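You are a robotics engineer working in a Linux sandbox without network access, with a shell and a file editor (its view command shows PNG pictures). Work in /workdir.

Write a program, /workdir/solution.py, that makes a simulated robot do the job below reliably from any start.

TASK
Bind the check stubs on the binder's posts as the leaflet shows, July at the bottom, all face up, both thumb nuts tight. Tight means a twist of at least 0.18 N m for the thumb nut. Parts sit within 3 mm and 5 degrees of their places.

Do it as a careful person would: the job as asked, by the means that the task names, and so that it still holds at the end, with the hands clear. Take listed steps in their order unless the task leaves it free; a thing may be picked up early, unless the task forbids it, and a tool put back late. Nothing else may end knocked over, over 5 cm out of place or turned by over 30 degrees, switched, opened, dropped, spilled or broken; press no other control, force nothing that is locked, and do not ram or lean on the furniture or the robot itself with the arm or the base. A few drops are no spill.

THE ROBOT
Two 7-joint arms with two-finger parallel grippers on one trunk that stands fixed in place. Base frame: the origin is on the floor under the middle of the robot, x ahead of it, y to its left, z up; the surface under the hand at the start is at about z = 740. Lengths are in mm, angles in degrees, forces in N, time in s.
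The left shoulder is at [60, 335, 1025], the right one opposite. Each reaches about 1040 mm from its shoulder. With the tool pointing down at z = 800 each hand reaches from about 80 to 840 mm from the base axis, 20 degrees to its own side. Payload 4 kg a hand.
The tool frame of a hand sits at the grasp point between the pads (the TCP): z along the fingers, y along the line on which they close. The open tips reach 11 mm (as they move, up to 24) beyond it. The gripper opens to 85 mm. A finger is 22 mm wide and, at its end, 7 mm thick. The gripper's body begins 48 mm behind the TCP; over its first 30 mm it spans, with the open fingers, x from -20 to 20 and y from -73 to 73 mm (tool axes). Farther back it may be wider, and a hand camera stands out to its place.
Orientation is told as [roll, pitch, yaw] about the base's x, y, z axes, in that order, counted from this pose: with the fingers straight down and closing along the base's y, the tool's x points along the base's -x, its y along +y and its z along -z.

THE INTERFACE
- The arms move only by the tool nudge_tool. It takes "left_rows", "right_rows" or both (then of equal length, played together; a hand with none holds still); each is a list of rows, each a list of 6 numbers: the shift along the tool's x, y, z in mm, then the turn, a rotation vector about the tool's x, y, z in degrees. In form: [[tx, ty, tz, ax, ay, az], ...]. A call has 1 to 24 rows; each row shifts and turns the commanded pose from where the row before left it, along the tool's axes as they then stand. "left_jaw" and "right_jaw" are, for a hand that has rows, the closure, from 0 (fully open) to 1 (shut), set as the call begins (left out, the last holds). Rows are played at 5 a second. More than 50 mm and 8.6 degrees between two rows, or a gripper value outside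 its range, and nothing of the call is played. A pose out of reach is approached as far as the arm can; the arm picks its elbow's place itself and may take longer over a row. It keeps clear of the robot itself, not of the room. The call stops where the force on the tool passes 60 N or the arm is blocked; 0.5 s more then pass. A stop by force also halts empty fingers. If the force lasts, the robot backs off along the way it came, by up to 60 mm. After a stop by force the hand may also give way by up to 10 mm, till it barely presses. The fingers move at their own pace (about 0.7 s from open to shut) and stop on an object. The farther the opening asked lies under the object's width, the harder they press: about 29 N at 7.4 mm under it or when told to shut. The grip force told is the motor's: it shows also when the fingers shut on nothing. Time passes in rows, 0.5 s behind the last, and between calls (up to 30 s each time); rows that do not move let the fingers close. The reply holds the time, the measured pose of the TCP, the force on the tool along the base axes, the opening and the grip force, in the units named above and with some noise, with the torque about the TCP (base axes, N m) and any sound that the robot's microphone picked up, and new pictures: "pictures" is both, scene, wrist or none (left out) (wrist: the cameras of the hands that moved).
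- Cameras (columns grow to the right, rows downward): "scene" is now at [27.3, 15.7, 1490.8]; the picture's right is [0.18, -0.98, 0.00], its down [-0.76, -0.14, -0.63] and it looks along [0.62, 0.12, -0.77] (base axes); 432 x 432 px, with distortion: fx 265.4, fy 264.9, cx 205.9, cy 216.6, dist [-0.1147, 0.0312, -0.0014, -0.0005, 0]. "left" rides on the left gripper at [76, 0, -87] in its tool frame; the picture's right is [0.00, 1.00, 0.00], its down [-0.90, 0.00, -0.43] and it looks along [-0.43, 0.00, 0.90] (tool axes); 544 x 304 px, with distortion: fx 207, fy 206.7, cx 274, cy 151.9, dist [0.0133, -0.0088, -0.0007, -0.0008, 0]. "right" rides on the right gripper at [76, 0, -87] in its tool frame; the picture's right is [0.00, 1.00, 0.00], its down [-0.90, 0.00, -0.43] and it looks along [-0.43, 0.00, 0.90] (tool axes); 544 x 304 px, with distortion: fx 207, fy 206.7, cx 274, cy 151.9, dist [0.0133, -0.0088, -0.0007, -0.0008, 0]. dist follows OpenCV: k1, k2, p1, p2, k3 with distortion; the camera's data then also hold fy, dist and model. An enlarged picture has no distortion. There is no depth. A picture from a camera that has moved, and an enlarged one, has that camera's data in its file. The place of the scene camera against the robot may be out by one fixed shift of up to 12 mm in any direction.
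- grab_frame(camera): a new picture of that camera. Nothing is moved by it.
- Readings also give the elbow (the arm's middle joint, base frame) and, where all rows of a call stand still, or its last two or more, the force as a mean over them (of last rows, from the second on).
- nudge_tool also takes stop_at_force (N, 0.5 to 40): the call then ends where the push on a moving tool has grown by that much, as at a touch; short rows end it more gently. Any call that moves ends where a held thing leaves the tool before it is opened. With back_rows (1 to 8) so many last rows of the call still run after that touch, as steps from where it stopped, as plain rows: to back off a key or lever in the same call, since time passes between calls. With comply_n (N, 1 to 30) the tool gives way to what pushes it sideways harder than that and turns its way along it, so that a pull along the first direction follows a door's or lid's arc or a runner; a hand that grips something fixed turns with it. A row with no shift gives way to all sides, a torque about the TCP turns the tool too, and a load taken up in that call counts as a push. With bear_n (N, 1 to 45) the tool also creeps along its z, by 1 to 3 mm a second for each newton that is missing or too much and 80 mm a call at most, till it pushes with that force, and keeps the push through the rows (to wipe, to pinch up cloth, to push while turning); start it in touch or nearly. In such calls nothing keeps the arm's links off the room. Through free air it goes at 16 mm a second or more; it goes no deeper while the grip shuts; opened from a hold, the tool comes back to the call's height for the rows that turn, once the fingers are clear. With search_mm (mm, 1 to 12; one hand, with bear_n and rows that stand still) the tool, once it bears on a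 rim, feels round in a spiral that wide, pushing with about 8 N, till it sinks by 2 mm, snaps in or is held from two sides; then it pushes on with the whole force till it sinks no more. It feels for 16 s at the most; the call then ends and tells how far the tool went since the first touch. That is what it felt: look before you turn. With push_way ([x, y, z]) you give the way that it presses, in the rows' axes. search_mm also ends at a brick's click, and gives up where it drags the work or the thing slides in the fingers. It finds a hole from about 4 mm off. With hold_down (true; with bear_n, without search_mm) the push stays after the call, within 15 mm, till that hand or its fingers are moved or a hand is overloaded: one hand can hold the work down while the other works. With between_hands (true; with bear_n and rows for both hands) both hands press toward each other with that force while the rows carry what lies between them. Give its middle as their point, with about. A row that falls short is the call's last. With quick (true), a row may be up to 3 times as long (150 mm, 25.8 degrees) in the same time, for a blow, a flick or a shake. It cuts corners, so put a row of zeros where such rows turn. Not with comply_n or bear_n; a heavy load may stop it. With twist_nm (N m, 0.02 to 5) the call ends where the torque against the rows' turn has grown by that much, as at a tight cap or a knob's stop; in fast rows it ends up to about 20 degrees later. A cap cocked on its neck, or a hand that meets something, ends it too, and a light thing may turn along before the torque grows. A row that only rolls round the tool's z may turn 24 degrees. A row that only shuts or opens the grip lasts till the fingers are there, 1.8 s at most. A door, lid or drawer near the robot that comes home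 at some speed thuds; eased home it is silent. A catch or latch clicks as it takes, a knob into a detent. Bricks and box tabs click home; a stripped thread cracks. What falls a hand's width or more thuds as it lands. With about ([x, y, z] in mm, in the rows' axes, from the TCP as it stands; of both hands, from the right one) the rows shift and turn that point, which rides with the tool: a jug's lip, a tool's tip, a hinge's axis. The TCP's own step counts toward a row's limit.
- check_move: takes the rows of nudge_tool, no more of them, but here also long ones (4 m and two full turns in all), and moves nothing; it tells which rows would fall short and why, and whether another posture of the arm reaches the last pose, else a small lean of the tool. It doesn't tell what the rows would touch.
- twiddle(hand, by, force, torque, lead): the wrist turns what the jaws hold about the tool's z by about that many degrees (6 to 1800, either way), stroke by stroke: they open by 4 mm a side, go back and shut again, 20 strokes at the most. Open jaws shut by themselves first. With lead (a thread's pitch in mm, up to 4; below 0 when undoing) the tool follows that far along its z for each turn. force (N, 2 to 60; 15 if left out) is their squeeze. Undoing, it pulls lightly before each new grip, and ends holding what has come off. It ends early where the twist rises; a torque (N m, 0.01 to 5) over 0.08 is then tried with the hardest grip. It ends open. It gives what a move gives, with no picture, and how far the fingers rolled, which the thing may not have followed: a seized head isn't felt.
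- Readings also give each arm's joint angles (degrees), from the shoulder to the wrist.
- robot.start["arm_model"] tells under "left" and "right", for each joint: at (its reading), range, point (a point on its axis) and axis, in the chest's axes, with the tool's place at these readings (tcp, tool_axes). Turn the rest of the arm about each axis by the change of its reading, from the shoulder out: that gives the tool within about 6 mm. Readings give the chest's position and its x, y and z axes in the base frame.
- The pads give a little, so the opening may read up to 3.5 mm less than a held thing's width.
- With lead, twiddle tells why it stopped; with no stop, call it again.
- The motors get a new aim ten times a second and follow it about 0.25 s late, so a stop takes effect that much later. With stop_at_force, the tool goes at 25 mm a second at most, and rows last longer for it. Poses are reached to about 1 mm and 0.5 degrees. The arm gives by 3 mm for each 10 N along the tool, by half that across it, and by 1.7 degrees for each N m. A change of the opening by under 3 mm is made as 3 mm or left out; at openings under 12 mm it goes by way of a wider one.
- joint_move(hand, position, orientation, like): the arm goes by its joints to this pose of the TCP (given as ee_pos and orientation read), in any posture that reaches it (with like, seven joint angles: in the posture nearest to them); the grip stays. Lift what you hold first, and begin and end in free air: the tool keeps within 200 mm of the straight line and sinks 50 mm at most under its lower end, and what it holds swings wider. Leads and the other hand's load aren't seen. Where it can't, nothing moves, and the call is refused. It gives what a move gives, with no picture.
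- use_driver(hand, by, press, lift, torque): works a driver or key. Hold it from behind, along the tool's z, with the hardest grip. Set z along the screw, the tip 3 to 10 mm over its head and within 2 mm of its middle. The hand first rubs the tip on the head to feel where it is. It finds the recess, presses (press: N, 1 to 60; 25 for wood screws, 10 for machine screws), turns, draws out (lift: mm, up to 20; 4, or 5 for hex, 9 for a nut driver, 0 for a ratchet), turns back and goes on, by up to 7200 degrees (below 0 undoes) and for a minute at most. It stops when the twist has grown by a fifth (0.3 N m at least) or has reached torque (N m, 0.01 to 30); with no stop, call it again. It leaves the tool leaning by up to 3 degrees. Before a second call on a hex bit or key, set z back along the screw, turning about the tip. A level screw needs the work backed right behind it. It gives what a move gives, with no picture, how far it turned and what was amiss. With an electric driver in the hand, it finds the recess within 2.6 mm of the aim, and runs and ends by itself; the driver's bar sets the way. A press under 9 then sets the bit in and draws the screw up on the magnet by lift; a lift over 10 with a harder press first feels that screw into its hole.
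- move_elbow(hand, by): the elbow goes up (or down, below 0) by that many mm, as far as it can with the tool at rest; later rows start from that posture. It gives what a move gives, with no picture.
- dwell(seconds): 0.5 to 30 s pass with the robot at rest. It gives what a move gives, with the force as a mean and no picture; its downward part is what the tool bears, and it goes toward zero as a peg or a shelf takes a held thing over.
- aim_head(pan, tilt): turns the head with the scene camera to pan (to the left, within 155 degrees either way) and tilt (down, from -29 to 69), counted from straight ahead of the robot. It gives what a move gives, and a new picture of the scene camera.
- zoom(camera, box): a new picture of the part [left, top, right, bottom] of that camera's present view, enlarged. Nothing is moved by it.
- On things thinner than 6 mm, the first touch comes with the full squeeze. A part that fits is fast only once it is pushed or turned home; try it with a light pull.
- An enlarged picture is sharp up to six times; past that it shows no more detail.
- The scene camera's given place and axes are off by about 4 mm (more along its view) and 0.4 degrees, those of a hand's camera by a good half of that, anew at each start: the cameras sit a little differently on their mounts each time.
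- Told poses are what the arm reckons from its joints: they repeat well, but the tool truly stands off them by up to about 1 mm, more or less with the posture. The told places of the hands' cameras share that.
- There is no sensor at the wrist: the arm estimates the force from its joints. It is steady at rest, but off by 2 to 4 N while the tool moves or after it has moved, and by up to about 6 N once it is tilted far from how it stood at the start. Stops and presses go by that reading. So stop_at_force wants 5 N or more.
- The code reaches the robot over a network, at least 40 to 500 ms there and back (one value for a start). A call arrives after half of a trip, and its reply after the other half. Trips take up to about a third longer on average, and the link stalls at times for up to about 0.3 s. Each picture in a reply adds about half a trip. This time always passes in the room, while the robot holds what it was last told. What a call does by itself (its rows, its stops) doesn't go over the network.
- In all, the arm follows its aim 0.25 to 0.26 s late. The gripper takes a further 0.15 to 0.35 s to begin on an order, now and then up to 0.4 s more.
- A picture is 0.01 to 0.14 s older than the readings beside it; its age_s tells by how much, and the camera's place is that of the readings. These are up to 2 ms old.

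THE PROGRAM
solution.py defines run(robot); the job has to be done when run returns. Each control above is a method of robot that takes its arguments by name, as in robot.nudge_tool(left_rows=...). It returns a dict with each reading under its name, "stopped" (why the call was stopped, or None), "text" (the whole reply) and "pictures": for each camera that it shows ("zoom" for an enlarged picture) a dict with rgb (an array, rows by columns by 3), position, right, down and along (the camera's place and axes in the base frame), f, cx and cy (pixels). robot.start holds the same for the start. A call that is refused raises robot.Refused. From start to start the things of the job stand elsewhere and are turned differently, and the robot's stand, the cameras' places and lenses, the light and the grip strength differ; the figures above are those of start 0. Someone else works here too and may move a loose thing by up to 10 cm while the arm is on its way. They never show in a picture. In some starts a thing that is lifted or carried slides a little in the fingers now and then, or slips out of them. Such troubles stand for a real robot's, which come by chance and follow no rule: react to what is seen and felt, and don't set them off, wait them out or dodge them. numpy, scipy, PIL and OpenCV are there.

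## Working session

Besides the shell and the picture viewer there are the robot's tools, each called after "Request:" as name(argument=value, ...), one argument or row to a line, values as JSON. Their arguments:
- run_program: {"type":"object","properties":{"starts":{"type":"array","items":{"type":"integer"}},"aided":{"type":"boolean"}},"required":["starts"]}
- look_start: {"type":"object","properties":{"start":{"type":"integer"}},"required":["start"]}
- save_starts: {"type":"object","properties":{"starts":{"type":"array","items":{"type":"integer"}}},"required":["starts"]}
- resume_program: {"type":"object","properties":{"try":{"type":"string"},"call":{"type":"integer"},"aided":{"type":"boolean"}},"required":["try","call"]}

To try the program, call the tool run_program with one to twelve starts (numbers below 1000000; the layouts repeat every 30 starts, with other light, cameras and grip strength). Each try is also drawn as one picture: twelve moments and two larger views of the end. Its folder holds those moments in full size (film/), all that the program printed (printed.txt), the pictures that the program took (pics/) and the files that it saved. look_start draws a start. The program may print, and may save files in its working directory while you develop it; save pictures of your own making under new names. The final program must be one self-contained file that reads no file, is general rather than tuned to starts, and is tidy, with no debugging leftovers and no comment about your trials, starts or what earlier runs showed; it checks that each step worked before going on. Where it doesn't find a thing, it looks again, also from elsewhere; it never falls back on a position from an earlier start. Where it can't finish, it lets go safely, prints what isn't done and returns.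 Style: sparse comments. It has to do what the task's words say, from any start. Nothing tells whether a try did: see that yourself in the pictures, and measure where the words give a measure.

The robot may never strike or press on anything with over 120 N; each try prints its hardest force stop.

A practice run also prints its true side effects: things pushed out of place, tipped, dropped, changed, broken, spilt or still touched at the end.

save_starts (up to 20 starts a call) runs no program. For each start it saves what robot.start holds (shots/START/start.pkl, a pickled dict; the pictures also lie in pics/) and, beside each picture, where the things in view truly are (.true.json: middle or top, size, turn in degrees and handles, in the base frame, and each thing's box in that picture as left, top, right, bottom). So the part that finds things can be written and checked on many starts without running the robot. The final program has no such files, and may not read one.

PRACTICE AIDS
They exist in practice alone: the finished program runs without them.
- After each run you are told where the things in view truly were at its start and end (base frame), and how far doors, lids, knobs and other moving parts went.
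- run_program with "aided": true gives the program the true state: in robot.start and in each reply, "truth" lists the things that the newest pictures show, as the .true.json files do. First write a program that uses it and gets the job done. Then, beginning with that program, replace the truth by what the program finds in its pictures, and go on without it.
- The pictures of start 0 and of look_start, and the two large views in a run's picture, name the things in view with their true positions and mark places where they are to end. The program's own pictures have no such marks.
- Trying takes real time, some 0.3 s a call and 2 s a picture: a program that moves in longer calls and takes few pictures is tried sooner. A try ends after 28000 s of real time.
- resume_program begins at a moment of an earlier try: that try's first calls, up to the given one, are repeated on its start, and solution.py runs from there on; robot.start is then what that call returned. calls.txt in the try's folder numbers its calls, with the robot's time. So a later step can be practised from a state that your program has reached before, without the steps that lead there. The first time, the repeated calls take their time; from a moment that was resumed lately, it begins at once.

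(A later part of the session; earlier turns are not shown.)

View /workdir/pics/a.png

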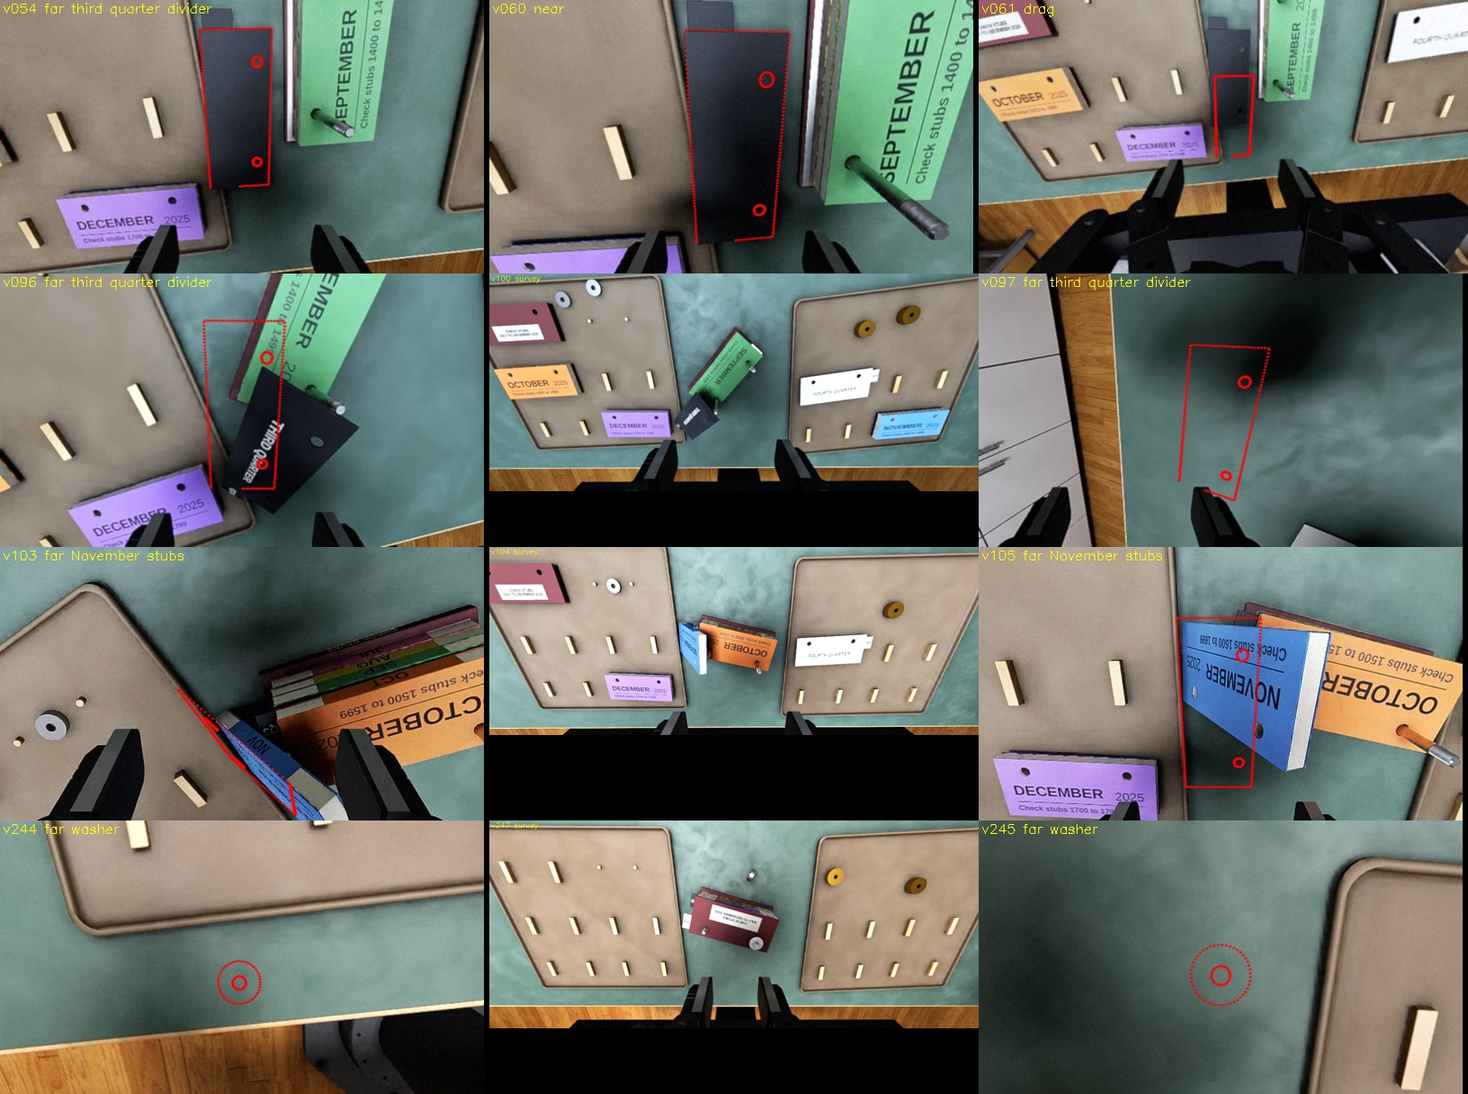

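```bash
cd /workdir && wc -l src/*.py && cat build.py ed.py && cat src/10_geom.py src/15_dbg.py src/20_view.py
```

```text
   84 src/10_geom.py
    3 src/15_dbg.py
  265 src/20_view.py
  146 src/30_things.py
  256 src/35_survey.py
  156 src/40_hand.py
  783 src/50_job.py
 1693 total
import glob,sys,re
text=''.join(open(f).read() for f in sorted(glob.glob('/workdir/src/*.py'))).rstrip('\n')+'\n'
open('/workdir/core.py','w').write(text)
clean=''.join(l for l in text.splitlines(True) if not l.rstrip().endswith('# DBG'))
open('/workdir/final.py','w').write(clean)
def edit(p,*pairs):
    p='/workdir/src/'+p
    s=open(p).read()
    for a,b in pairs:
        if isinstance(a,tuple):
            i=s.index(a[0]); j=s.index(a[1],i) if a[1] else len(s); s=s[:i]+b+s[j:]
        else:
            assert a in s,(p,a); s=s.replace(a,b)
    open(p,'w').write(s)
"""Binds check stubs, dividers, cover, washers and thumb nuts on a two-post binder."""
from contextlib import suppress
from operator import itemgetter

import cv2
import numpy as np
from scipy import ndimage
from scipy.optimize import least_squares, linear_sum_assignment
from scipy.spatial.transform import Rotation

TABLE = 740.0
POST_TOP = TABLE + 100.0
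BASE_TOP = TABLE + 7.5
BAR_TOP = TABLE + 12.0
NUT_START = POST_TOP - 7.0
POST_X = 40.0
POSTS = (-POST_X, POST_X)
HOLE_Y = 16.0
ON_EDGE = 58.0
MAROON = (140, 81, 92)
DOWN = np.diag([-1.0, 1.0, -1.0, 1.0])


# ---------------------------------------------------------------- poses (4 x 4, mm and degrees)

def shift(x=0.0, y=0.0, z=0.0):
    pose = np.eye(4)
    pose[:3, 3] = x, y, z
    return pose


def turn(x=0.0, y=0.0, z=0.0):
    pose = np.eye(4)
    pose[:3, :3] = Rotation.from_rotvec([x, y, z], degrees=True).as_matrix()
    return pose


def twist(step):
    return shift(*step[:3]) @ turn(*step[3:])


def untwist(pose):
    return np.r_[pose[:3, 3], Rotation.from_matrix(pose[:3, :3]).as_rotvec(degrees=True)]


def level(x, y, z, yaw=0.0):
    return shift(x, y, z) @ turn(z=yaw)


def apply(pose, points):
    return np.asarray(points, float) @ pose[:3, :3].T + pose[:3, 3]


def yaw_of(pose):
    return np.degrees(np.arctan2(-pose[0, 1], pose[1, 1]))


def tilt_of(pose):
    return np.degrees(np.arccos(min(1.0, abs(pose[2, 2]))))


def lean_and_yaw(tool):
    """A tool's lean from straight down, as a rotation vector, and its yaw without that lean."""
    x, y, z = tool[:3, 2]
    lean = np.array([y, -x, 0]) / max(np.hypot(x, y), 1e-9) * np.degrees(np.arctan2(np.hypot(x, y), -z))
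    return lean, yaw_of(turn(*-lean) @ tool)


def unit(vectors):
    return vectors / np.maximum(np.linalg.norm(vectors, axis=-1, keepdims=True), 1e-9)


def apart(a, b):
    return np.linalg.norm(a[:2, 3] - b[:2, 3])


def wrap(angle):
    return (angle + 180.0) % 360.0 - 180.0


inv = np.linalg.inv
first, second = itemgetter(0), itemgetter(1)


def note(*a, **k):  # DBG
    import dbg  # DBG
    dbg.note(*a, **k)  # DBG
# ---------------------------------------------------------------- pictures

def camera_pose(picture):
    pose = shift(*picture["position"])
    axes = np.column_stack([picture["right"], picture["down"], picture["along"]])
    pose[:3, :3] = Rotation.from_matrix(axes).as_matrix()
    return pose


class View:
    """A picture with its camera; fix corrects the camera's told pose."""

    def __init__(self, picture, fix=np.eye(4)):
        self.picture = picture
        self.told = camera_pose(picture)
        self.pose = self.told @ fix
        self.eye = self.pose[:3, 3]
        self.rgb = np.asarray(picture["rgb"], np.float32)
        self.size = np.array(self.rgb.shape[1::-1])
        self.focal = np.array([picture["f"], picture.get("fy", picture["f"])])
        self.centre = np.array([picture["cx"], picture["cy"]])
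        self.dist = picture.get("dist", np.zeros(5))

    def project(self, points, pose=None):
        local = apply(inv(self.pose if pose is None else pose), points)
        flat = np.clip(local[..., :2] / np.maximum(local[..., 2:], 1.0), -2.0, 2.0)
        x, y = flat[..., 0], flat[..., 1]
        k1, k2, p1, p2, _ = self.dist
        r2 = x * x + y * y
        gain = 1 + k1 * r2 + k2 * r2 * r2
        bent = np.stack([x * gain + 2 * p1 * x * y + p2 * (r2 + 2 * x * x),
                         y * gain + 2 * p2 * x * y + p1 * (r2 + 2 * y * y)], -1)
        return bent * self.focal + self.centre

    def matrix(self):
        (fx, fy), (cx, cy) = self.focal, self.centre
        return np.array([[fx, 0, cx], [0, fy, cy], [0, 0, 1]]) @ self.told[:3, :3].T

    def inside(self, pixels):
        return np.all((pixels >= 1) & (pixels <= self.size - 2), -1)

    def sample(self, pixels):
        maps = pixels.astype(np.float32)
        return cv2.remap(self.rgb, maps[..., 0], maps[..., 1], cv2.INTER_CUBIC,
                         borderMode=cv2.BORDER_REPLICATE)

    def patch(self, frame, half, res):
        """The plane z = 0 of frame seen from straight above, and where it lies in the picture."""
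        nx, ny = np.ceil(np.broadcast_to(half, 2) / res).astype(int)
        x, y = np.meshgrid(np.arange(-nx, nx + 1) * res, np.arange(-ny, ny + 1) * res)
        pixels = self.project(apply(frame, np.stack([x, y, 0 * x], -1)))
        return self.sample(pixels), self.inside(pixels)

    def cast(self, frame, points):
        """Where points given in frame appear on its plane z = 0."""
        eye = apply(inv(frame), self.eye)
        return (eye + (points - eye) * eye[2] / (eye[2] - points[..., 2:]))[..., :2]

    def grain(self, point):
        """Millimetres per pixel at a point."""
        return np.linalg.norm(point - self.eye) / self.focal[0]


# An outline is an array of short segments: (n, 2 ends, xyz).

def line(a, b, step=1.0):
    count = max(2, int(np.linalg.norm(np.subtract(a, b)) / step))
    points = np.linspace(a, b, count + 1)
    return np.stack([points[:-1], points[1:]], 1)


def circle(radius, centre=(0, 0, 0), count=48, start=0.0, end=360.0):
    angle = np.radians(np.linspace(start, end, count + 1))
    points = radius * np.stack([np.cos(angle), np.sin(angle), 0 * angle], -1) + centre
    return np.stack([points[:-1], points[1:]], 1)


def polygon(corners, step=2.0):
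    corners = [(x, y, 0.0) for x, y in corners]
    return np.concatenate([line(a, b, step) for a, b in zip(corners, corners[1:] + corners[:1])])


def rectangle(half_x, half_y, step=2.0):
    return polygon([(-half_x, -half_y), (half_x, -half_y), (half_x, half_y), (-half_x, half_y)], step)


def tone(rgb):
    return np.log(np.maximum(rgb, 0) + 30.0)


def edge_field(image, seen, blur=1.0, floor=0.03):
    """Edge directions as doubled angles, with a strength that saturates."""
    smooth = cv2.GaussianBlur(tone(image), (0, 0), blur)
    gx, gy = np.gradient(smooth, axis=1), np.gradient(smooth, axis=0)
    xx, yy, xy = (gx * gx).sum(2), (gy * gy).sum(2), (gx * gy).sum(2)
    strength = np.sqrt(xx + yy) + 1e-6
    gain = seen / (strength * (strength + floor))
    return np.dstack([(xx - yy) * gain, 2 * xy * gain]).astype(np.float32)


def stencil(segments, res, half):
    middle, along = segments.mean(1) / res + half, segments[:, 1] - segments[:, 0]
    angle = 2 * np.arctan2(along[:, 0], -along[:, 1])
    value = np.stack([np.cos(angle), np.sin(angle)], -1) / len(segments)
    kernel = np.zeros((2 * half + 2, 2 * half + 2, 2), np.float32)
    base, part = np.floor(middle).astype(int), middle % 1
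    for dx, dy in ((0, 0), (0, 1), (1, 0), (1, 1)):
        weight = np.abs(1 - dx - part[:, 0]) * np.abs(1 - dy - part[:, 1])
        np.add.at(kernel, (base[:, 1] + dy, base[:, 0] + dx), value * weight[:, None])
    return kernel[:-1, :-1]


def match_map(view, frame, outline, reach, res, turns):
    """How well the outline fits at each turn and shift within the plane of frame."""
    shapes = [view.cast(frame, apply(turn(z=angle), outline)) for angle in turns]
    half = int(max(np.abs(shape).max() for shape in shapes) / res) + 2
    steps = np.ceil(np.broadcast_to(reach, 2) / res)
    image, seen = view.patch(frame, (steps + half - 0.5) * res, res)
    field = edge_field(image, seen)
    return np.stack([cv2.matchTemplate(field, stencil(shape, res, half), cv2.TM_CCORR)
                     for shape in shapes])


def peak_shift(index, shape, res):
    return shift(*((np.array(index[::-1]) - (np.array(shape[::-1]) - 1) / 2) * res))


def search(view, pose, outline, reach, res, turns=(0.0,)):
    """The best match of an outline that is slid and turned level from the pose, with its score."""
    frame = level(*pose[:3, 3], yaw_of(pose))
    tilt = inv(frame) @ pose
    scores = match_map(view, frame, apply(tilt, outline), reach, res, turns)
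    k, *index = np.unravel_index(scores.argmax(), scores.shape)
    return frame @ peak_shift(index, scores.shape[1:], res) @ turn(z=turns[k]) @ tilt, scores.max()


def candidates(view, frame, outline, reach, res, turns, spacing, count):
    """The best separate matches of a flat outline, as (pose, score)."""
    scores = match_map(view, frame, outline, reach, res, turns)
    best, angle = scores.max(0), scores.argmax(0)
    tops = np.argwhere(best == ndimage.maximum_filter(best, 2 * int(spacing / res) + 1))
    tops = tops[np.argsort(-best[tuple(tops.T)])[:count]]
    return [(frame @ peak_shift(top, best.shape, res) @ turn(z=turns[angle[tuple(top)]]), best[tuple(top)])
            for top in tops]


def colour_at(view, pose, points):
    pixels = view.project(apply(pose, points))
    return np.median(view.sample(pixels[None])[0], 0)


def colour_gap(a, b):
    """How unlike two colours are, whatever the exposure."""
    a, b = np.clip(a, 0, 255), np.clip(b, 0, 255)
    ratio = np.log((a + 10.0) / (b + 10.0)) - 0.3 * np.log((270.0 - a) / (270.0 - b))
    return np.sqrt(3) * ratio.std(-1) + 0.15 * np.abs(ratio.mean(-1))


def edge_hits(view, pose, outline, span):
    """For each segment: its middle, its normal in the picture and the best edge near it."""
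    middle = outline.mean(1)
    world = apply(pose, middle)
    ends = view.project(apply(pose, outline))
    along = ends[:, 1] - ends[:, 0]
    normal = along[:, ::-1] * [1, -1] / np.linalg.norm(along, axis=1, keepdims=True)
    grain = np.linalg.norm(world - view.eye, axis=1) / view.focal[0]
    pixel = view.project(world)
    reach = max(span / grain.mean(), 1.5)
    steps = np.arange(-int(2 * reach) - 4, int(2 * reach) + 5) * 0.5
    profile = sum(tone(view.sample((pixel + k * along)[:, None] + steps[:, None] * normal[:, None]))
                  for k in (-0.4, -0.2, 0.0, 0.2, 0.4)) / 5
    slope = np.linalg.norm(ndimage.gaussian_filter1d(profile, 1.6, axis=1, order=1), axis=2) * 2
    crest = np.zeros_like(slope, bool)
    crest[:, 2:-2] = (slope[:, 2:-2] >= slope[:, 1:-3]) & (slope[:, 2:-2] > slope[:, 3:-1])
    merit = crest * slope / (slope + 0.04) * np.exp(-0.5 * (steps / reach) ** 2)
    best = np.clip(merit.argmax(1), 1, len(steps) - 2)
    a, b, c = (slope[np.arange(len(best)), best + k] for k in (-1, 0, 1))
    offset = steps[best] + 0.25 * np.clip((a - c) / np.minimum(a - 2 * b + c, -1e-9), -1, 1)
    weight = view.inside(pixel) * (merit.max(1) > 0) * b * b / (b * b + 0.02 ** 2)
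    return middle, normal, pixel + offset[:, None] * normal, weight, grain


def edge_errors(view, pose, hits, camera=None):
    middle, normal, target, _, grain = hits
    return ((view.project(apply(pose, middle), camera) - target) * normal).sum(1) * grain


SLIDE = (5, 5, 0, 0, 0, 0)
FLAT = (5, 5, 0, 0, 0, 5)


def fit(sights, pose, slack, spans):
    """Fits a pose to the edges in (view, outline) pairs; slack is its leeway per axis.

    Returns the pose and the share of the outlines that lies on edges."""
    slack = np.array(slack, float)
    free = np.flatnonzero(slack)
    step = np.zeros(6)
    for span in spans:
        hits = [edge_hits(view, pose @ twist(step), outline, span) for view, outline in sights]
        weight = np.concatenate([hit[3] for hit in hits])
        scale = np.maximum(span / 3, 0.5 * np.concatenate([hit[4] for hit in hits]))

        def errors(trial):
            return np.concatenate([edge_errors(view, pose @ twist(trial), hit)
                                   for (view, _), hit in zip(sights, hits)]) / scale

        slopes = np.column_stack([errors(step + 0.01 * np.eye(6)[k]) for k in free])
        error = errors(step)
        slopes = (slopes - error[:, None]) / 0.01
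        change = np.zeros(len(free))
        for _ in range(6):
            trust = weight / (1 + (error + slopes @ change) ** 2) ** 2
            normal = slopes.T @ (trust[:, None] * slopes) + np.diag(slack[free] ** -2)
            change = -np.linalg.solve(normal, slopes.T @ (trust * error) + step[free] / slack[free] ** 2)
        step[free] += change
    return pose @ twist(step), float(np.mean(weight * (np.abs(errors(step)) < 2)))


def crossing(sights):
    """The point nearest to the lines of sight in (view, pose) pairs."""
    rays = [pose[:3, 3] - view.eye for view, pose in sights]
    across = [np.eye(3) - np.outer(ray, ray) / (ray @ ray) for ray in rays]
    return np.linalg.solve(sum(across), sum(a @ view.eye for a, (view, _) in zip(across, sights)))


def enlarge(robot, camera, pixels, size):
    """A picture of a camera, enlarged to the given pixels."""
    low, high = pixels.min(0), pixels.max(0)
    half = size / 2 * np.clip(((high - low) / size).max(), 1 / 6, 1.0)
    middle = np.clip((low + high) / 2, half, size - half)
    box = np.round(np.r_[middle - half, middle + half]).astype(int)
    return robot.zoom(camera=camera, box=box.tolist())["pictures"]["zoom"]


def exposure(whole, piece):
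    """The gain that gives an enlarged picture the colours of the whole one."""
    pixels = np.mgrid[8:piece.size[0]:16, 8:piece.size[1]:16].T
    rays = np.dstack([pixels, np.ones(pixels.shape[:2])]) @ inv(piece.matrix()).T
    there = whole.sample(whole.project(piece.eye + 1000 * rays, whole.told))
    return np.median((there + 5) / (piece.sample(pixels) + 5), (0, 1))


def panorama(robot, camera, whole, points, focal):
    """One picture of a region at the given focal length, joined from enlarged ones."""
    power = focal / whole.focal[0]
    tile = whole.size / power
    pixels = np.clip(whole.project(points), 0, whole.size)
    low = np.minimum(pixels.min(0), whole.size - tile)
    high = np.maximum(pixels.max(0), low + tile)
    size = ((high - low) * power).astype(int)
    cx, cy = (whole.centre - low) * power
    joined = dict(whole.picture, rgb=np.zeros((size[1], size[0], 3), np.uint8), dist=np.zeros(5),
                  f=focal, fy=focal, cx=cx, cy=cy)
    counts = np.ceil((high - low) / (0.93 * tile) - 0.08).astype(int)
    for y in np.linspace(low[1], high[1] - tile[1], counts[1]):
        for x in np.linspace(low[0], high[0] - tile[0], counts[0]):
            piece = View(enlarge(robot, camera, np.array([[x, y], [x, y] + tile]), whole.size))
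            warp = View(joined).matrix() @ inv(piece.matrix())
            cover = cv2.warpPerspective(np.ones(piece.size[::-1], np.float32), warp, size) > 0.999
            rgb = cv2.warpPerspective(piece.rgb, warp, size)[cover]
            joined["rgb"][cover] = np.clip(rgb * exposure(whole, piece), 0, 255)
    return joined
```

```bash
cd /workdir && cat src/30_things.py src/35_survey.py
```

```text
# ---------------------------------------------------------------- the things

def grid(half_x, half_y, step):
    x, y = np.meshgrid(np.arange(-half_x, half_x + 0.1, step), np.arange(-half_y, half_y + 0.1, step))
    return np.column_stack([x.ravel(), y.ravel(), 0 * x.ravel()])


def corners(pose, half, margin=0.0):
    x, y = np.add(half, margin)
    return apply(pose, [(-x, -y, 0), (x, -y, 0), (x, y, 0), (-x, y, 0)])


class Sheet:
    """A flat part. Its frame is the middle of its face, with the holes toward +y."""

    def __init__(self, name, colour, thick, half=(62.5, 27.0), tab=0):
        self.name, self.colour, self.thick, self.half = name, colour, thick, half
        self.width = 2 * half[1]
        self.holes = np.concatenate([circle(3.75, (x, HOLE_Y, 0), 32) for x in (-POST_X, POST_X)])
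        border = rectangle(*half)
        x, y, _ = border.mean(1).T
        self.border = border[(x < half[0] - 0.1) | (y * tab <= 0)]
        self.outline = np.concatenate([self.border, self.holes])
        self.flanks = np.concatenate([border[np.abs(y) > half[1] - 0.1], self.holes])
        self.face = grid(56, 22, 4)
        self.depth = min(8.0, thick + 4.0)
        self.squeeze = self.width - (8 if thick > 5 else 4)
        self.res = 1.0
        self.gape = self.width + 11
        self.slack = (5, 5, 8, 5, 5, 5)
        self.fair = self.good = 1.35
        self.tint = self.home = None

    def edges(self, view, pose):
        return self.outline

    def ways_to_lie(self, guess):
        """Poses that it may have near the guess: the level ones, then the tilted ones."""
        flat = resting(self, guess)
        yield flat + [guess]
        yield [shift(z=np.abs(np.sin(np.radians([pitch, roll]))) @ self.half) @ pose @ turn(roll, pitch)
               for pose in flat[::2] for roll in (0, -12, 12, -25, 25, -40, 40, -57, 57)
               for pitch in (0, -8, 8, -17, 17, -28, 28, -40, 40) if np.hypot(roll, pitch) < 60]


class Base:
    """The binder's back, with the silver strip that bears the posts."""
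    name, colour, half = "binder", MAROON, (68.5, 33.0)
    border = rectangle(*half)
    outline = np.concatenate([border, line((-67, 6, 0), (67, 6, 0), 2)])
    face = grid(60, 12, 4) - (0, 15, 0)


class Ring:
    """A washer or a nut, of tiers (radius, top, bottom). Its frame is the middle of its upper face."""

    def __init__(self, name, colour, *tiers):
        radius, self.thick = tiers[0][0], -tiers[-1][2]
        self.name, self.colour, self.tiers, self.half = name, colour, tiers, (radius, radius)
        self.width = 2 * radius
        self.holes = circle(3.3, count=32)
        self.border = circle(radius, count=48)
        self.outline = self.flanks = np.concatenate([self.border, self.holes])
        self.face = circle(0.65 * radius)[:, 0]
        self.depth = min(self.thick + 1.0, 12.5)
        self.squeeze = 0.0
        self.res = 0.35
        self.gape = self.width + 11
        self.slack = (5, 5, 8, 6, 6, 0)
        self.fair, self.good = (1.4, 1.6) if len(tiers) == 1 else (1.1, 1.5)
        self.tint = colour

    def edges(self, view, pose):
        """The edges that the camera sees."""
        toward = unit(apply(inv(pose), view.eye))
        side = unit(np.cross(toward, (0, 0, 1)))
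        pieces = [self.holes, self.holes - (0, 0, self.thick)]
        for radius, top, bottom in self.tiers:
            pieces += [circle(radius, (0, 0, z)) for z in (top, bottom)]
            pieces += [line(k * side + (0, 0, top), k * side + (0, 0, bottom), 1.5) for k in (-radius, radius)]
        edges = np.concatenate(pieces)
        x, y, z = (edges.mean(1) + np.arange(0.5, 28, 0.5)[:, None, None] * toward).T
        hidden = np.any([(np.hypot(x, y) < radius - 0.15)
                         & (z < top - 0.1) & (z > bottom + 0.1) for radius, top, bottom in self.tiers], (0, 2))
        return edges[~hidden & (np.abs(unit(edges[:, 1] - edges[:, 0]) @ toward) < 0.9)]

    def ways_to_lie(self, guess):
        """Poses that it may have near the guess: the level ones, then the tilted ones."""
        flat, middle = resting(self, guess), shift(z=-self.thick / 2)
        sided = len(self.tiers) > 1
        yield flat + [other_side(self, pose) for pose in flat if sided] + [guess]
        yield [flat[1] @ middle @ turn(z=bearing) @ turn(x=tilt) @ inv(middle) for bearing in range(0, 360, 20)
               for tilt in (20, 35, 50, 70, 90) + (110, 130, 145, 160) * sided]


def resting(part, guess):
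    """Level poses at the heights that a part near the guess may have."""
    low = guess[2, 3] < TABLE + 45
    floors = TABLE + np.array([0, 6, 12, 23]) if low else guess[2, 3] - part.thick + np.array([-10, 0, 10, -20])
    return [level(*guess[:2, 3], floor + part.thick, yaw_of(guess)) for floor in floors]


def other_side(part, pose):
    return pose @ shift(z=-part.thick) @ turn(y=180)


def upper_side(part, pose):
    """The pose of the side that is turned up."""
    return other_side(part, pose) if pose[2, 2] < -np.cos(np.radians(ON_EDGE)) else pose


def make_sheets():
    return [Sheet("July stubs", (230, 160, 200), 11),
            Sheet("August stubs", (235, 224, 120), 11),
            Sheet("September stubs", (131, 207, 158), 11),
            Sheet("third quarter divider", (80, 88, 104), 2, tab=-1),
            Sheet("October stubs", (240, 176, 107), 11),
            Sheet("November stubs", (114, 183, 240), 11),
            Sheet("December stubs", (185, 151, 235), 11),
            Sheet("fourth quarter divider", (241, 245, 248), 2, tab=1),
            Sheet("cover", MAROON, 4, (63.5, 28.0))]


def make_rings():
    return ([Ring("washer", (150, 150, 160), (10.5, 0, -6)) for _ in range(2)],
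            [Ring("thumb nut", (130, 90, 20), (13, 0, -9), (8, -9, -14)) for _ in range(2)])


def post_outline(view, tip):
    """The flat tip of a post, its chamfer and the flanks of its thread, in the tip's frame."""
    eye = apply(inv(tip), view.eye)
    slant = np.hypot(eye[0], eye[1]) / eye[2]
    arc = np.degrees(np.arcsin(min(1.0, 0.5 / max(slant, 0.01))))
    count = int(arc / 8) + 1
    pieces = [circle(2.0, count=40), circle(3.0, (0, 0, -2), count, 90, 90 + arc),
              circle(3.0, (0, 0, -2), count, 270 - arc, 270)]
    pieces += [line((0, side, -2), (0, side, -12), 0.3 / np.clip(slant, 0.05, 0.8)) for side in (-3, 3)]
    return apply(turn(z=np.degrees(np.arctan2(eye[1], eye[0]))), np.concatenate(pieces))


def find_tip(view, tip, reach):
    res = max(0.12, 0.8 * view.grain(tip[:3, 3]))
    tip, _ = search(view, tip, post_outline(view, tip), reach, res)
    return fit([(view, post_outline(view, tip))], tip, SLIDE, (0.4, 0.25, 0.2))


# ---------------------------------------------------------------- finding things on the table

AREA = level(590, 0, TABLE)
AREA_HALF = (380, 620)
GLARE = 235
LEAFLET = np.array([(-210, 0, 0), (210, 0, 0), (210, 134, 265), (-210, 134, 265)], float)
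REGION = [(x, y, TABLE) for x in (190, 1000) for y in (-640, 0, 640)] + [(1000, 0, 1000)]


def find_leaflet(view):
    """The middle of the leaning board's foot, with +y toward its back."""
    outline = np.concatenate([line(a, b, 25) for a, b in zip(LEAFLET, np.roll(LEAFLET, -1, 0))])
    small = cv2.resize(view.rgb, None, fx=0.25, fy=0.25, interpolation=cv2.INTER_AREA)
    field = edge_field(small, 1.0, floor=0.1)
    places = grid(230, 330, 7) + (750, 0, TABLE)
    best = (-1.0, None)
    for yaw in range(-120, -59, 2):
        ends = view.project(apply(turn(z=yaw), outline) + places[:, None, None])
        along = ends[:, :, 1] - ends[:, :, 0]
        angle = 2 * np.arctan2(along[..., 0], -along[..., 1])
        at = (ends.mean(2) / 4 - 0.375).astype(np.float32)
        value = cv2.remap(field, at[..., 0], at[..., 1], cv2.INTER_LINEAR)
        score = (value[..., 0] * np.cos(angle) + value[..., 1] * np.sin(angle)).mean(1)
        best = max(best, (score.max(), level(*places[score.argmax()], yaw)), key=first)
    return best[1]


def behind_leaflet(view, leaflet, points):
    """Which points of the room the board hides."""
    board, pixels = view.project(apply(leaflet, LEAFLET)), view.project(points)
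    sides = np.array([(pixels - a) @ [a[1] - b[1], b[0] - a[0]] for a, b in zip(board, np.roll(board, -1, 0))])
    return (sides > 0).all(0) | (sides < 0).all(0)


def leaflet_gap(leaflet, points):
    """At least how far points are from the leaflet's stand."""
    x, y, z = apply(inv(leaflet), points).T
    return np.max([np.abs(x) - 215, z - 272, 0.41 * z - 0.91 * y, 0.97 * (y - 200) + 0.25 * z], 0)


class Stack:
    """What is on the binder: the top layer, the height of its face and the uppermost ring on each post."""

    def __init__(self, top=Base, height=BASE_TOP, rings=()):
        self.top, self.height, self.rings = top, height, dict(rings)

    def level_of(self, part):
        """The height of a part's face once it is put on."""
        return part.thick + (NUT_START if part.name == "thumb nut" else self.height)

    def plus(self, part, post):
        if post is None:
            return Stack(part, self.level_of(part))
        return Stack(self.top, self.height, {**self.rings, post: part})

    def gap(self, points):
        """At least how far points in the binder's frame are from the stack and the posts."""
        x, y, z = points.T
        posts = np.maximum(np.hypot(np.abs(x) - POST_X, y) - (13 if self.rings else 3), z - 7)
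        pile = np.max([np.abs(x) - 70, np.abs(y + HOLE_Y) - 33, z + POST_TOP - self.height], 0)
        return np.minimum(posts, pile)

    def top_edges(self):
        """The top layer's edges, less those that rings may hide."""
        edges = self.top.outline
        for post in self.rings:
            edges = edges[np.linalg.norm(edges[:, 0] - (post, HOLE_Y, 0), axis=1) > 20]
        return edges

    def outline(self):
        """The top layer with the posts or rings over it, in the frame of its face."""
        pieces = [self.top_edges()]
        for x in POSTS:
            if x in self.rings:
                pieces.append(self.rings[x].border + (x, HOLE_Y, min(self.level_of(self.rings[x]), POST_TOP + 2) - self.height))
            else:
                pieces += [line((x + dx, HOLE_Y + dy, 5), (x + dx, HOLE_Y + dy, POST_TOP - self.height), 8)
                           for dx, dy in ((2.5, 0), (-2.5, 0), (0, 2.5), (0, -2.5))]
        return np.concatenate(pieces)

    def to_face(self):
        """From the binder's frame, midway between the posts' tips, to the top layer's."""
        return shift(0, -HOLE_Y, self.height - POST_TOP)


def find_binder(view, leaflet, stack):
    """The binder's frame, or None."""
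    top, best = stack.top, (None, 0.3)
    for pose, _ in candidates(view, shift(z=stack.height - TABLE) @ AREA, top.border, AREA_HALF, 2.5,
                              np.arange(0, 180, 4), 30, 30):
        for guess in (pose, pose @ turn(z=180)):
            gap = colour_gap(colour_at(view, guess, top.face), top.colour)
            if gap < 0.45 and not behind_leaflet(view, leaflet, guess[:3, 3]):
                guess, score = search(view, guess, stack.outline(), 10, 1.25, np.arange(-6, 7, 1.5))
                best = max(best, (guess @ inv(stack.to_face()), score - 0.5 * gap), key=second)
    note(None, "binder", *best, view=view)  # DBG
    return best[0]


def find_sheets(view, sheets, is_free):
    """For each sheet, the rectangle that suits its colour, if there is one."""
    found = []
    for pose, score in candidates(view, shift(z=18) @ AREA, sheets[0].border, AREA_HALF, 2.5,
                                  np.arange(0, 180, 4), 20, 60):
        if score > 0.25 and is_free(pose):
            pose = max(pose, pose @ turn(z=180), key=lambda way: search(view, way, sheets[0].holes, 4, 1.0)[1])
            found.append((pose, score, colour_at(view, pose, sheets[0].face)))
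    cost = np.ones((len(sheets), len(found) + len(sheets)))
    for i, sheet in enumerate(sheets):
        for j, (pose, score, colour) in enumerate(found):
            cost[i, j] = 2.0 * colour_gap(colour, sheet.colour) + 1.5 * max(0.0, 0.7 - score)
    return [found[j][0] if j < len(found) else None for j in linear_sum_assignment(cost)[1]]


def find_patches(view, leaflet, part):
    """Patches of a part's colour and size, the likeliest first."""
    sheet = isinstance(part, Sheet)
    res, size = (2.5, 6000) if sheet else (1.25, 3.3 * part.half[0] ** 2)
    points = apply(shift(z=18) @ AREA, grid(*AREA_HALF, res)).reshape(int(2 * AREA_HALF[1] / res) + 1, -1, 3)
    pixels = view.project(points)
    gap = colour_gap(view.sample(pixels), part.tint) / (2.5 if is_brass(part.tint) and not sheet else 1.0)
    gap += ~view.inside(pixels) | behind_leaflet(view, leaflet, points)
    found = []
    for limit in (0.1, 0.15, 0.21):
        labels, _ = ndimage.label(ndimage.binary_opening(ndimage.binary_closing(gap < limit), iterations=2))
        shares = np.bincount(labels.ravel()) * res ** 2 / size
        for label in np.flatnonzero((shares > 0.2) & (shares < 1.9)):
            middle, (length, width), yaw = cv2.minAreaRect(points[labels == label][:, :2].astype(np.float32))
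            if max(length, width) < 2 * part.half[0] + 35:
                pose = level(*middle, TABLE + 18, yaw + 90 * (length < width))
                found.append((limit + 0.3 * abs(shares[label] - 1), pose))
    return distinct(pose for _, pose in sorted(found, key=first))


def distinct(poses):
    kept = []
    for pose in poses:
        if all(apart(pose, other) > 20 for other in kept):
            kept.append(pose)
    return kept


def is_brass(colour):
    red, green, blue = np.moveaxis(colour, -1, 0)
    return (blue < 0.5 * red) & (0.5 * red < green) & (green < red)


def find_rings(view, ring, plane, reach):
    """Circles that may be such a ring lying on the plane, as (pose, score), the likeliest first."""
    found = []
    for pose, score in candidates(view, plane @ shift(z=ring.thick), ring.outline, reach, 1.0, (0,), 8, 80):
        colour = colour_at(view, pose, ring.face)
        if score > 0.45 and (is_brass(colour) == is_brass(ring.colour) or colour[0] > GLARE):
            found.append((pose, score))
    return found


# ---------------------------------------------------------------- measuring a part from close by

def flatten(pose, limit):
    if tilt_of(pose) >= limit:
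        return pose
    return level(*pose[:3, 3], yaw_of(pose)) @ (DOWN if pose[2, 2] < 0 else np.eye(4))


def best_match(view, poses, outline, reach, res, turns=(0.0,)):
    return max((search(view, pose, outline, reach, res, turns) for pose in poses), key=second)


def footprint(view, part, pose, half, res):
    """The picture around a part from above, what is seen of it, and each point's distance from the part."""
    plane = level(*apply(pose, (0, 0, -part.thick / 2)))
    image, seen = view.patch(plane, half * res, res)
    rims = view.cast(plane, apply(inv(plane) @ pose, part.edges(view, pose)[:, 0]))
    if isinstance(part, Sheet):
        rims = np.r_[rims, view.cast(plane, apply(inv(plane) @ pose, part.border[:, 0] - (0, 0, part.thick)))]
    outside = cv2.fillConvexPoly(np.ones(seen.shape, np.uint8), cv2.convexHull(np.int32(rims / res + half + 0.5)), 0)
    return image, seen, ndimage.distance_transform_edt(outside) * res


def looks_like(view, ring, pose):
    """Whether the thing at pose has the ring's metal and, if on edge, its two ends."""
    image, _, distance = footprint(view, ring, pose, 50, 0.5)
    inside, around = (is_brass(image[part]).mean() for part in (distance == 0, (distance > 2) & (distance < 8)))
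    note(None, "looks", inside, around)  # DBG
    if is_brass(ring.colour):
        return tilt_of(pose) < ON_EDGE or inside > 0.3 + 2 * around
    edges = ring.edges(view, pose)
    walls = edges[np.abs(edges[:, 1, 2] - edges[:, 0, 2]) > 0.1]
    ends = np.array_split(walls, 2) if tilt_of(pose) > ON_EDGE and len(walls) > 1 else ()
    return inside < 0.3 and all(search(view, pose, end, 0.4, ring.res)[1] > 0.55 for end in ends)


def refine(views, part, guess):
    """Fits a part to one or two views; returns the merit and the pose."""
    sheet = isinstance(part, Sheet)
    poses, turns = ((guess, guess @ turn(z=180)), (-1.5, 0, 1.5)) if sheet else ((guess,), (0,))
    sights = [(view, best_match(view, poses, part.edges(view, guess), 4 if view is views[-1] else 12, part.res, turns)[0])
              for view in views]
    start = pose = sights[-1][1]
    if len(views) > 1 and not sheet:
        start = pose = shift(*crossing(sights) - pose[:3, 3]) @ pose
    for spans in ((4, 3, 2) if sheet else (2, 1), (1, 0.6)):
        pose, quality = fit([(view, part.edges(view, pose)) for view in views], pose, part.slack, spans)
    if abs(pose[2, 3] - start[2, 3]) > 15 or not (sheet or looks_like(views[-1], part, pose)):
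        return 0.0, pose
    return quality + np.mean([search(view, pose, part.edges(view, pose), 1, part.res)[1] for view in views]), pose


def locate(views, part, guess, reach):
    """The pose of a part near the guess, or None."""
    view, turns = views[-1], np.r_[-12:13:3, 168:193:3] if isinstance(part, Sheet) else (0,)
    merit, pose = 0.0, None
    for poses in part.ways_to_lie(guess):
        rough = [search(view, way, part.edges(view, way), reach, 1.6 * part.res, turns) for way in poses]
        fits = [refine(views, part, way) for way, _ in sorted(rough, key=second)[-6:]]
        merit, pose = max(fits + [(merit, pose)], key=first)
        note(None, "locate", merit, pose, pose[2, 2])  # DBG
        if merit > part.good:
            break
    return pose if merit > part.fair else None


def is_printed(view, pose):
    """Whether a sheet shows its printed face."""
    image = tone(view.patch(pose @ shift(0, -6), (36, 9), 0.3)[0]).mean(2)
    detail = cv2.GaussianBlur(image, (0, 0), 1.2) - cv2.GaussianBlur(image, (0, 0), 5)
    note(None, "print", np.percentile(np.abs(detail), 90))  # DBG
    return np.percentile(np.abs(detail), 90) > 0.06


def find_clutter(view, part, pose, others):
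    """A function that tells how close points around a part are to other things, from 0 to 1.

    It goes by the edges in the picture and by the corners of the things known to lie about."""
    half, res = 320, 0.5
    middle = apply(pose, (0, 0, -part.thick / 2))
    image, seen, distance = footprint(view, part, pose, half, res)
    smooth = cv2.GaussianBlur(tone(image + 120), (0, 0), 1.5)
    labels, _ = ndimage.label(seen & (np.linalg.norm(np.gradient(smooth, axis=(0, 1)), axis=(0, 3)) > 0.037))
    taken = np.uint8((labels > 0) & (np.bincount(labels.ravel())[labels] > 25))
    for other in others:
        cv2.fillConvexPoly(taken, np.int32((other - middle)[:, :2] / res + half), 1)
    taken[distance < 3], taken[0, 0] = 0, 1
    nearness = np.clip(1 - ndimage.distance_transform_edt(taken == 0) * res / 3, 0, 1)
    find_clutter.map = nearness, image  # DBG

    def at(points):
        return ndimage.map_coordinates(nearness, np.moveaxis(points - middle, -1, 0)[1::-1] / res + half, order=1)

    return at


def hindrance(nearness):
    """The cost of fingertips among clutter; one corner that lands on something stops them."""
    return 2 * nearness.mean() + 2 * np.sort(nearness)[-len(nearness) // 16:].mean()
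```

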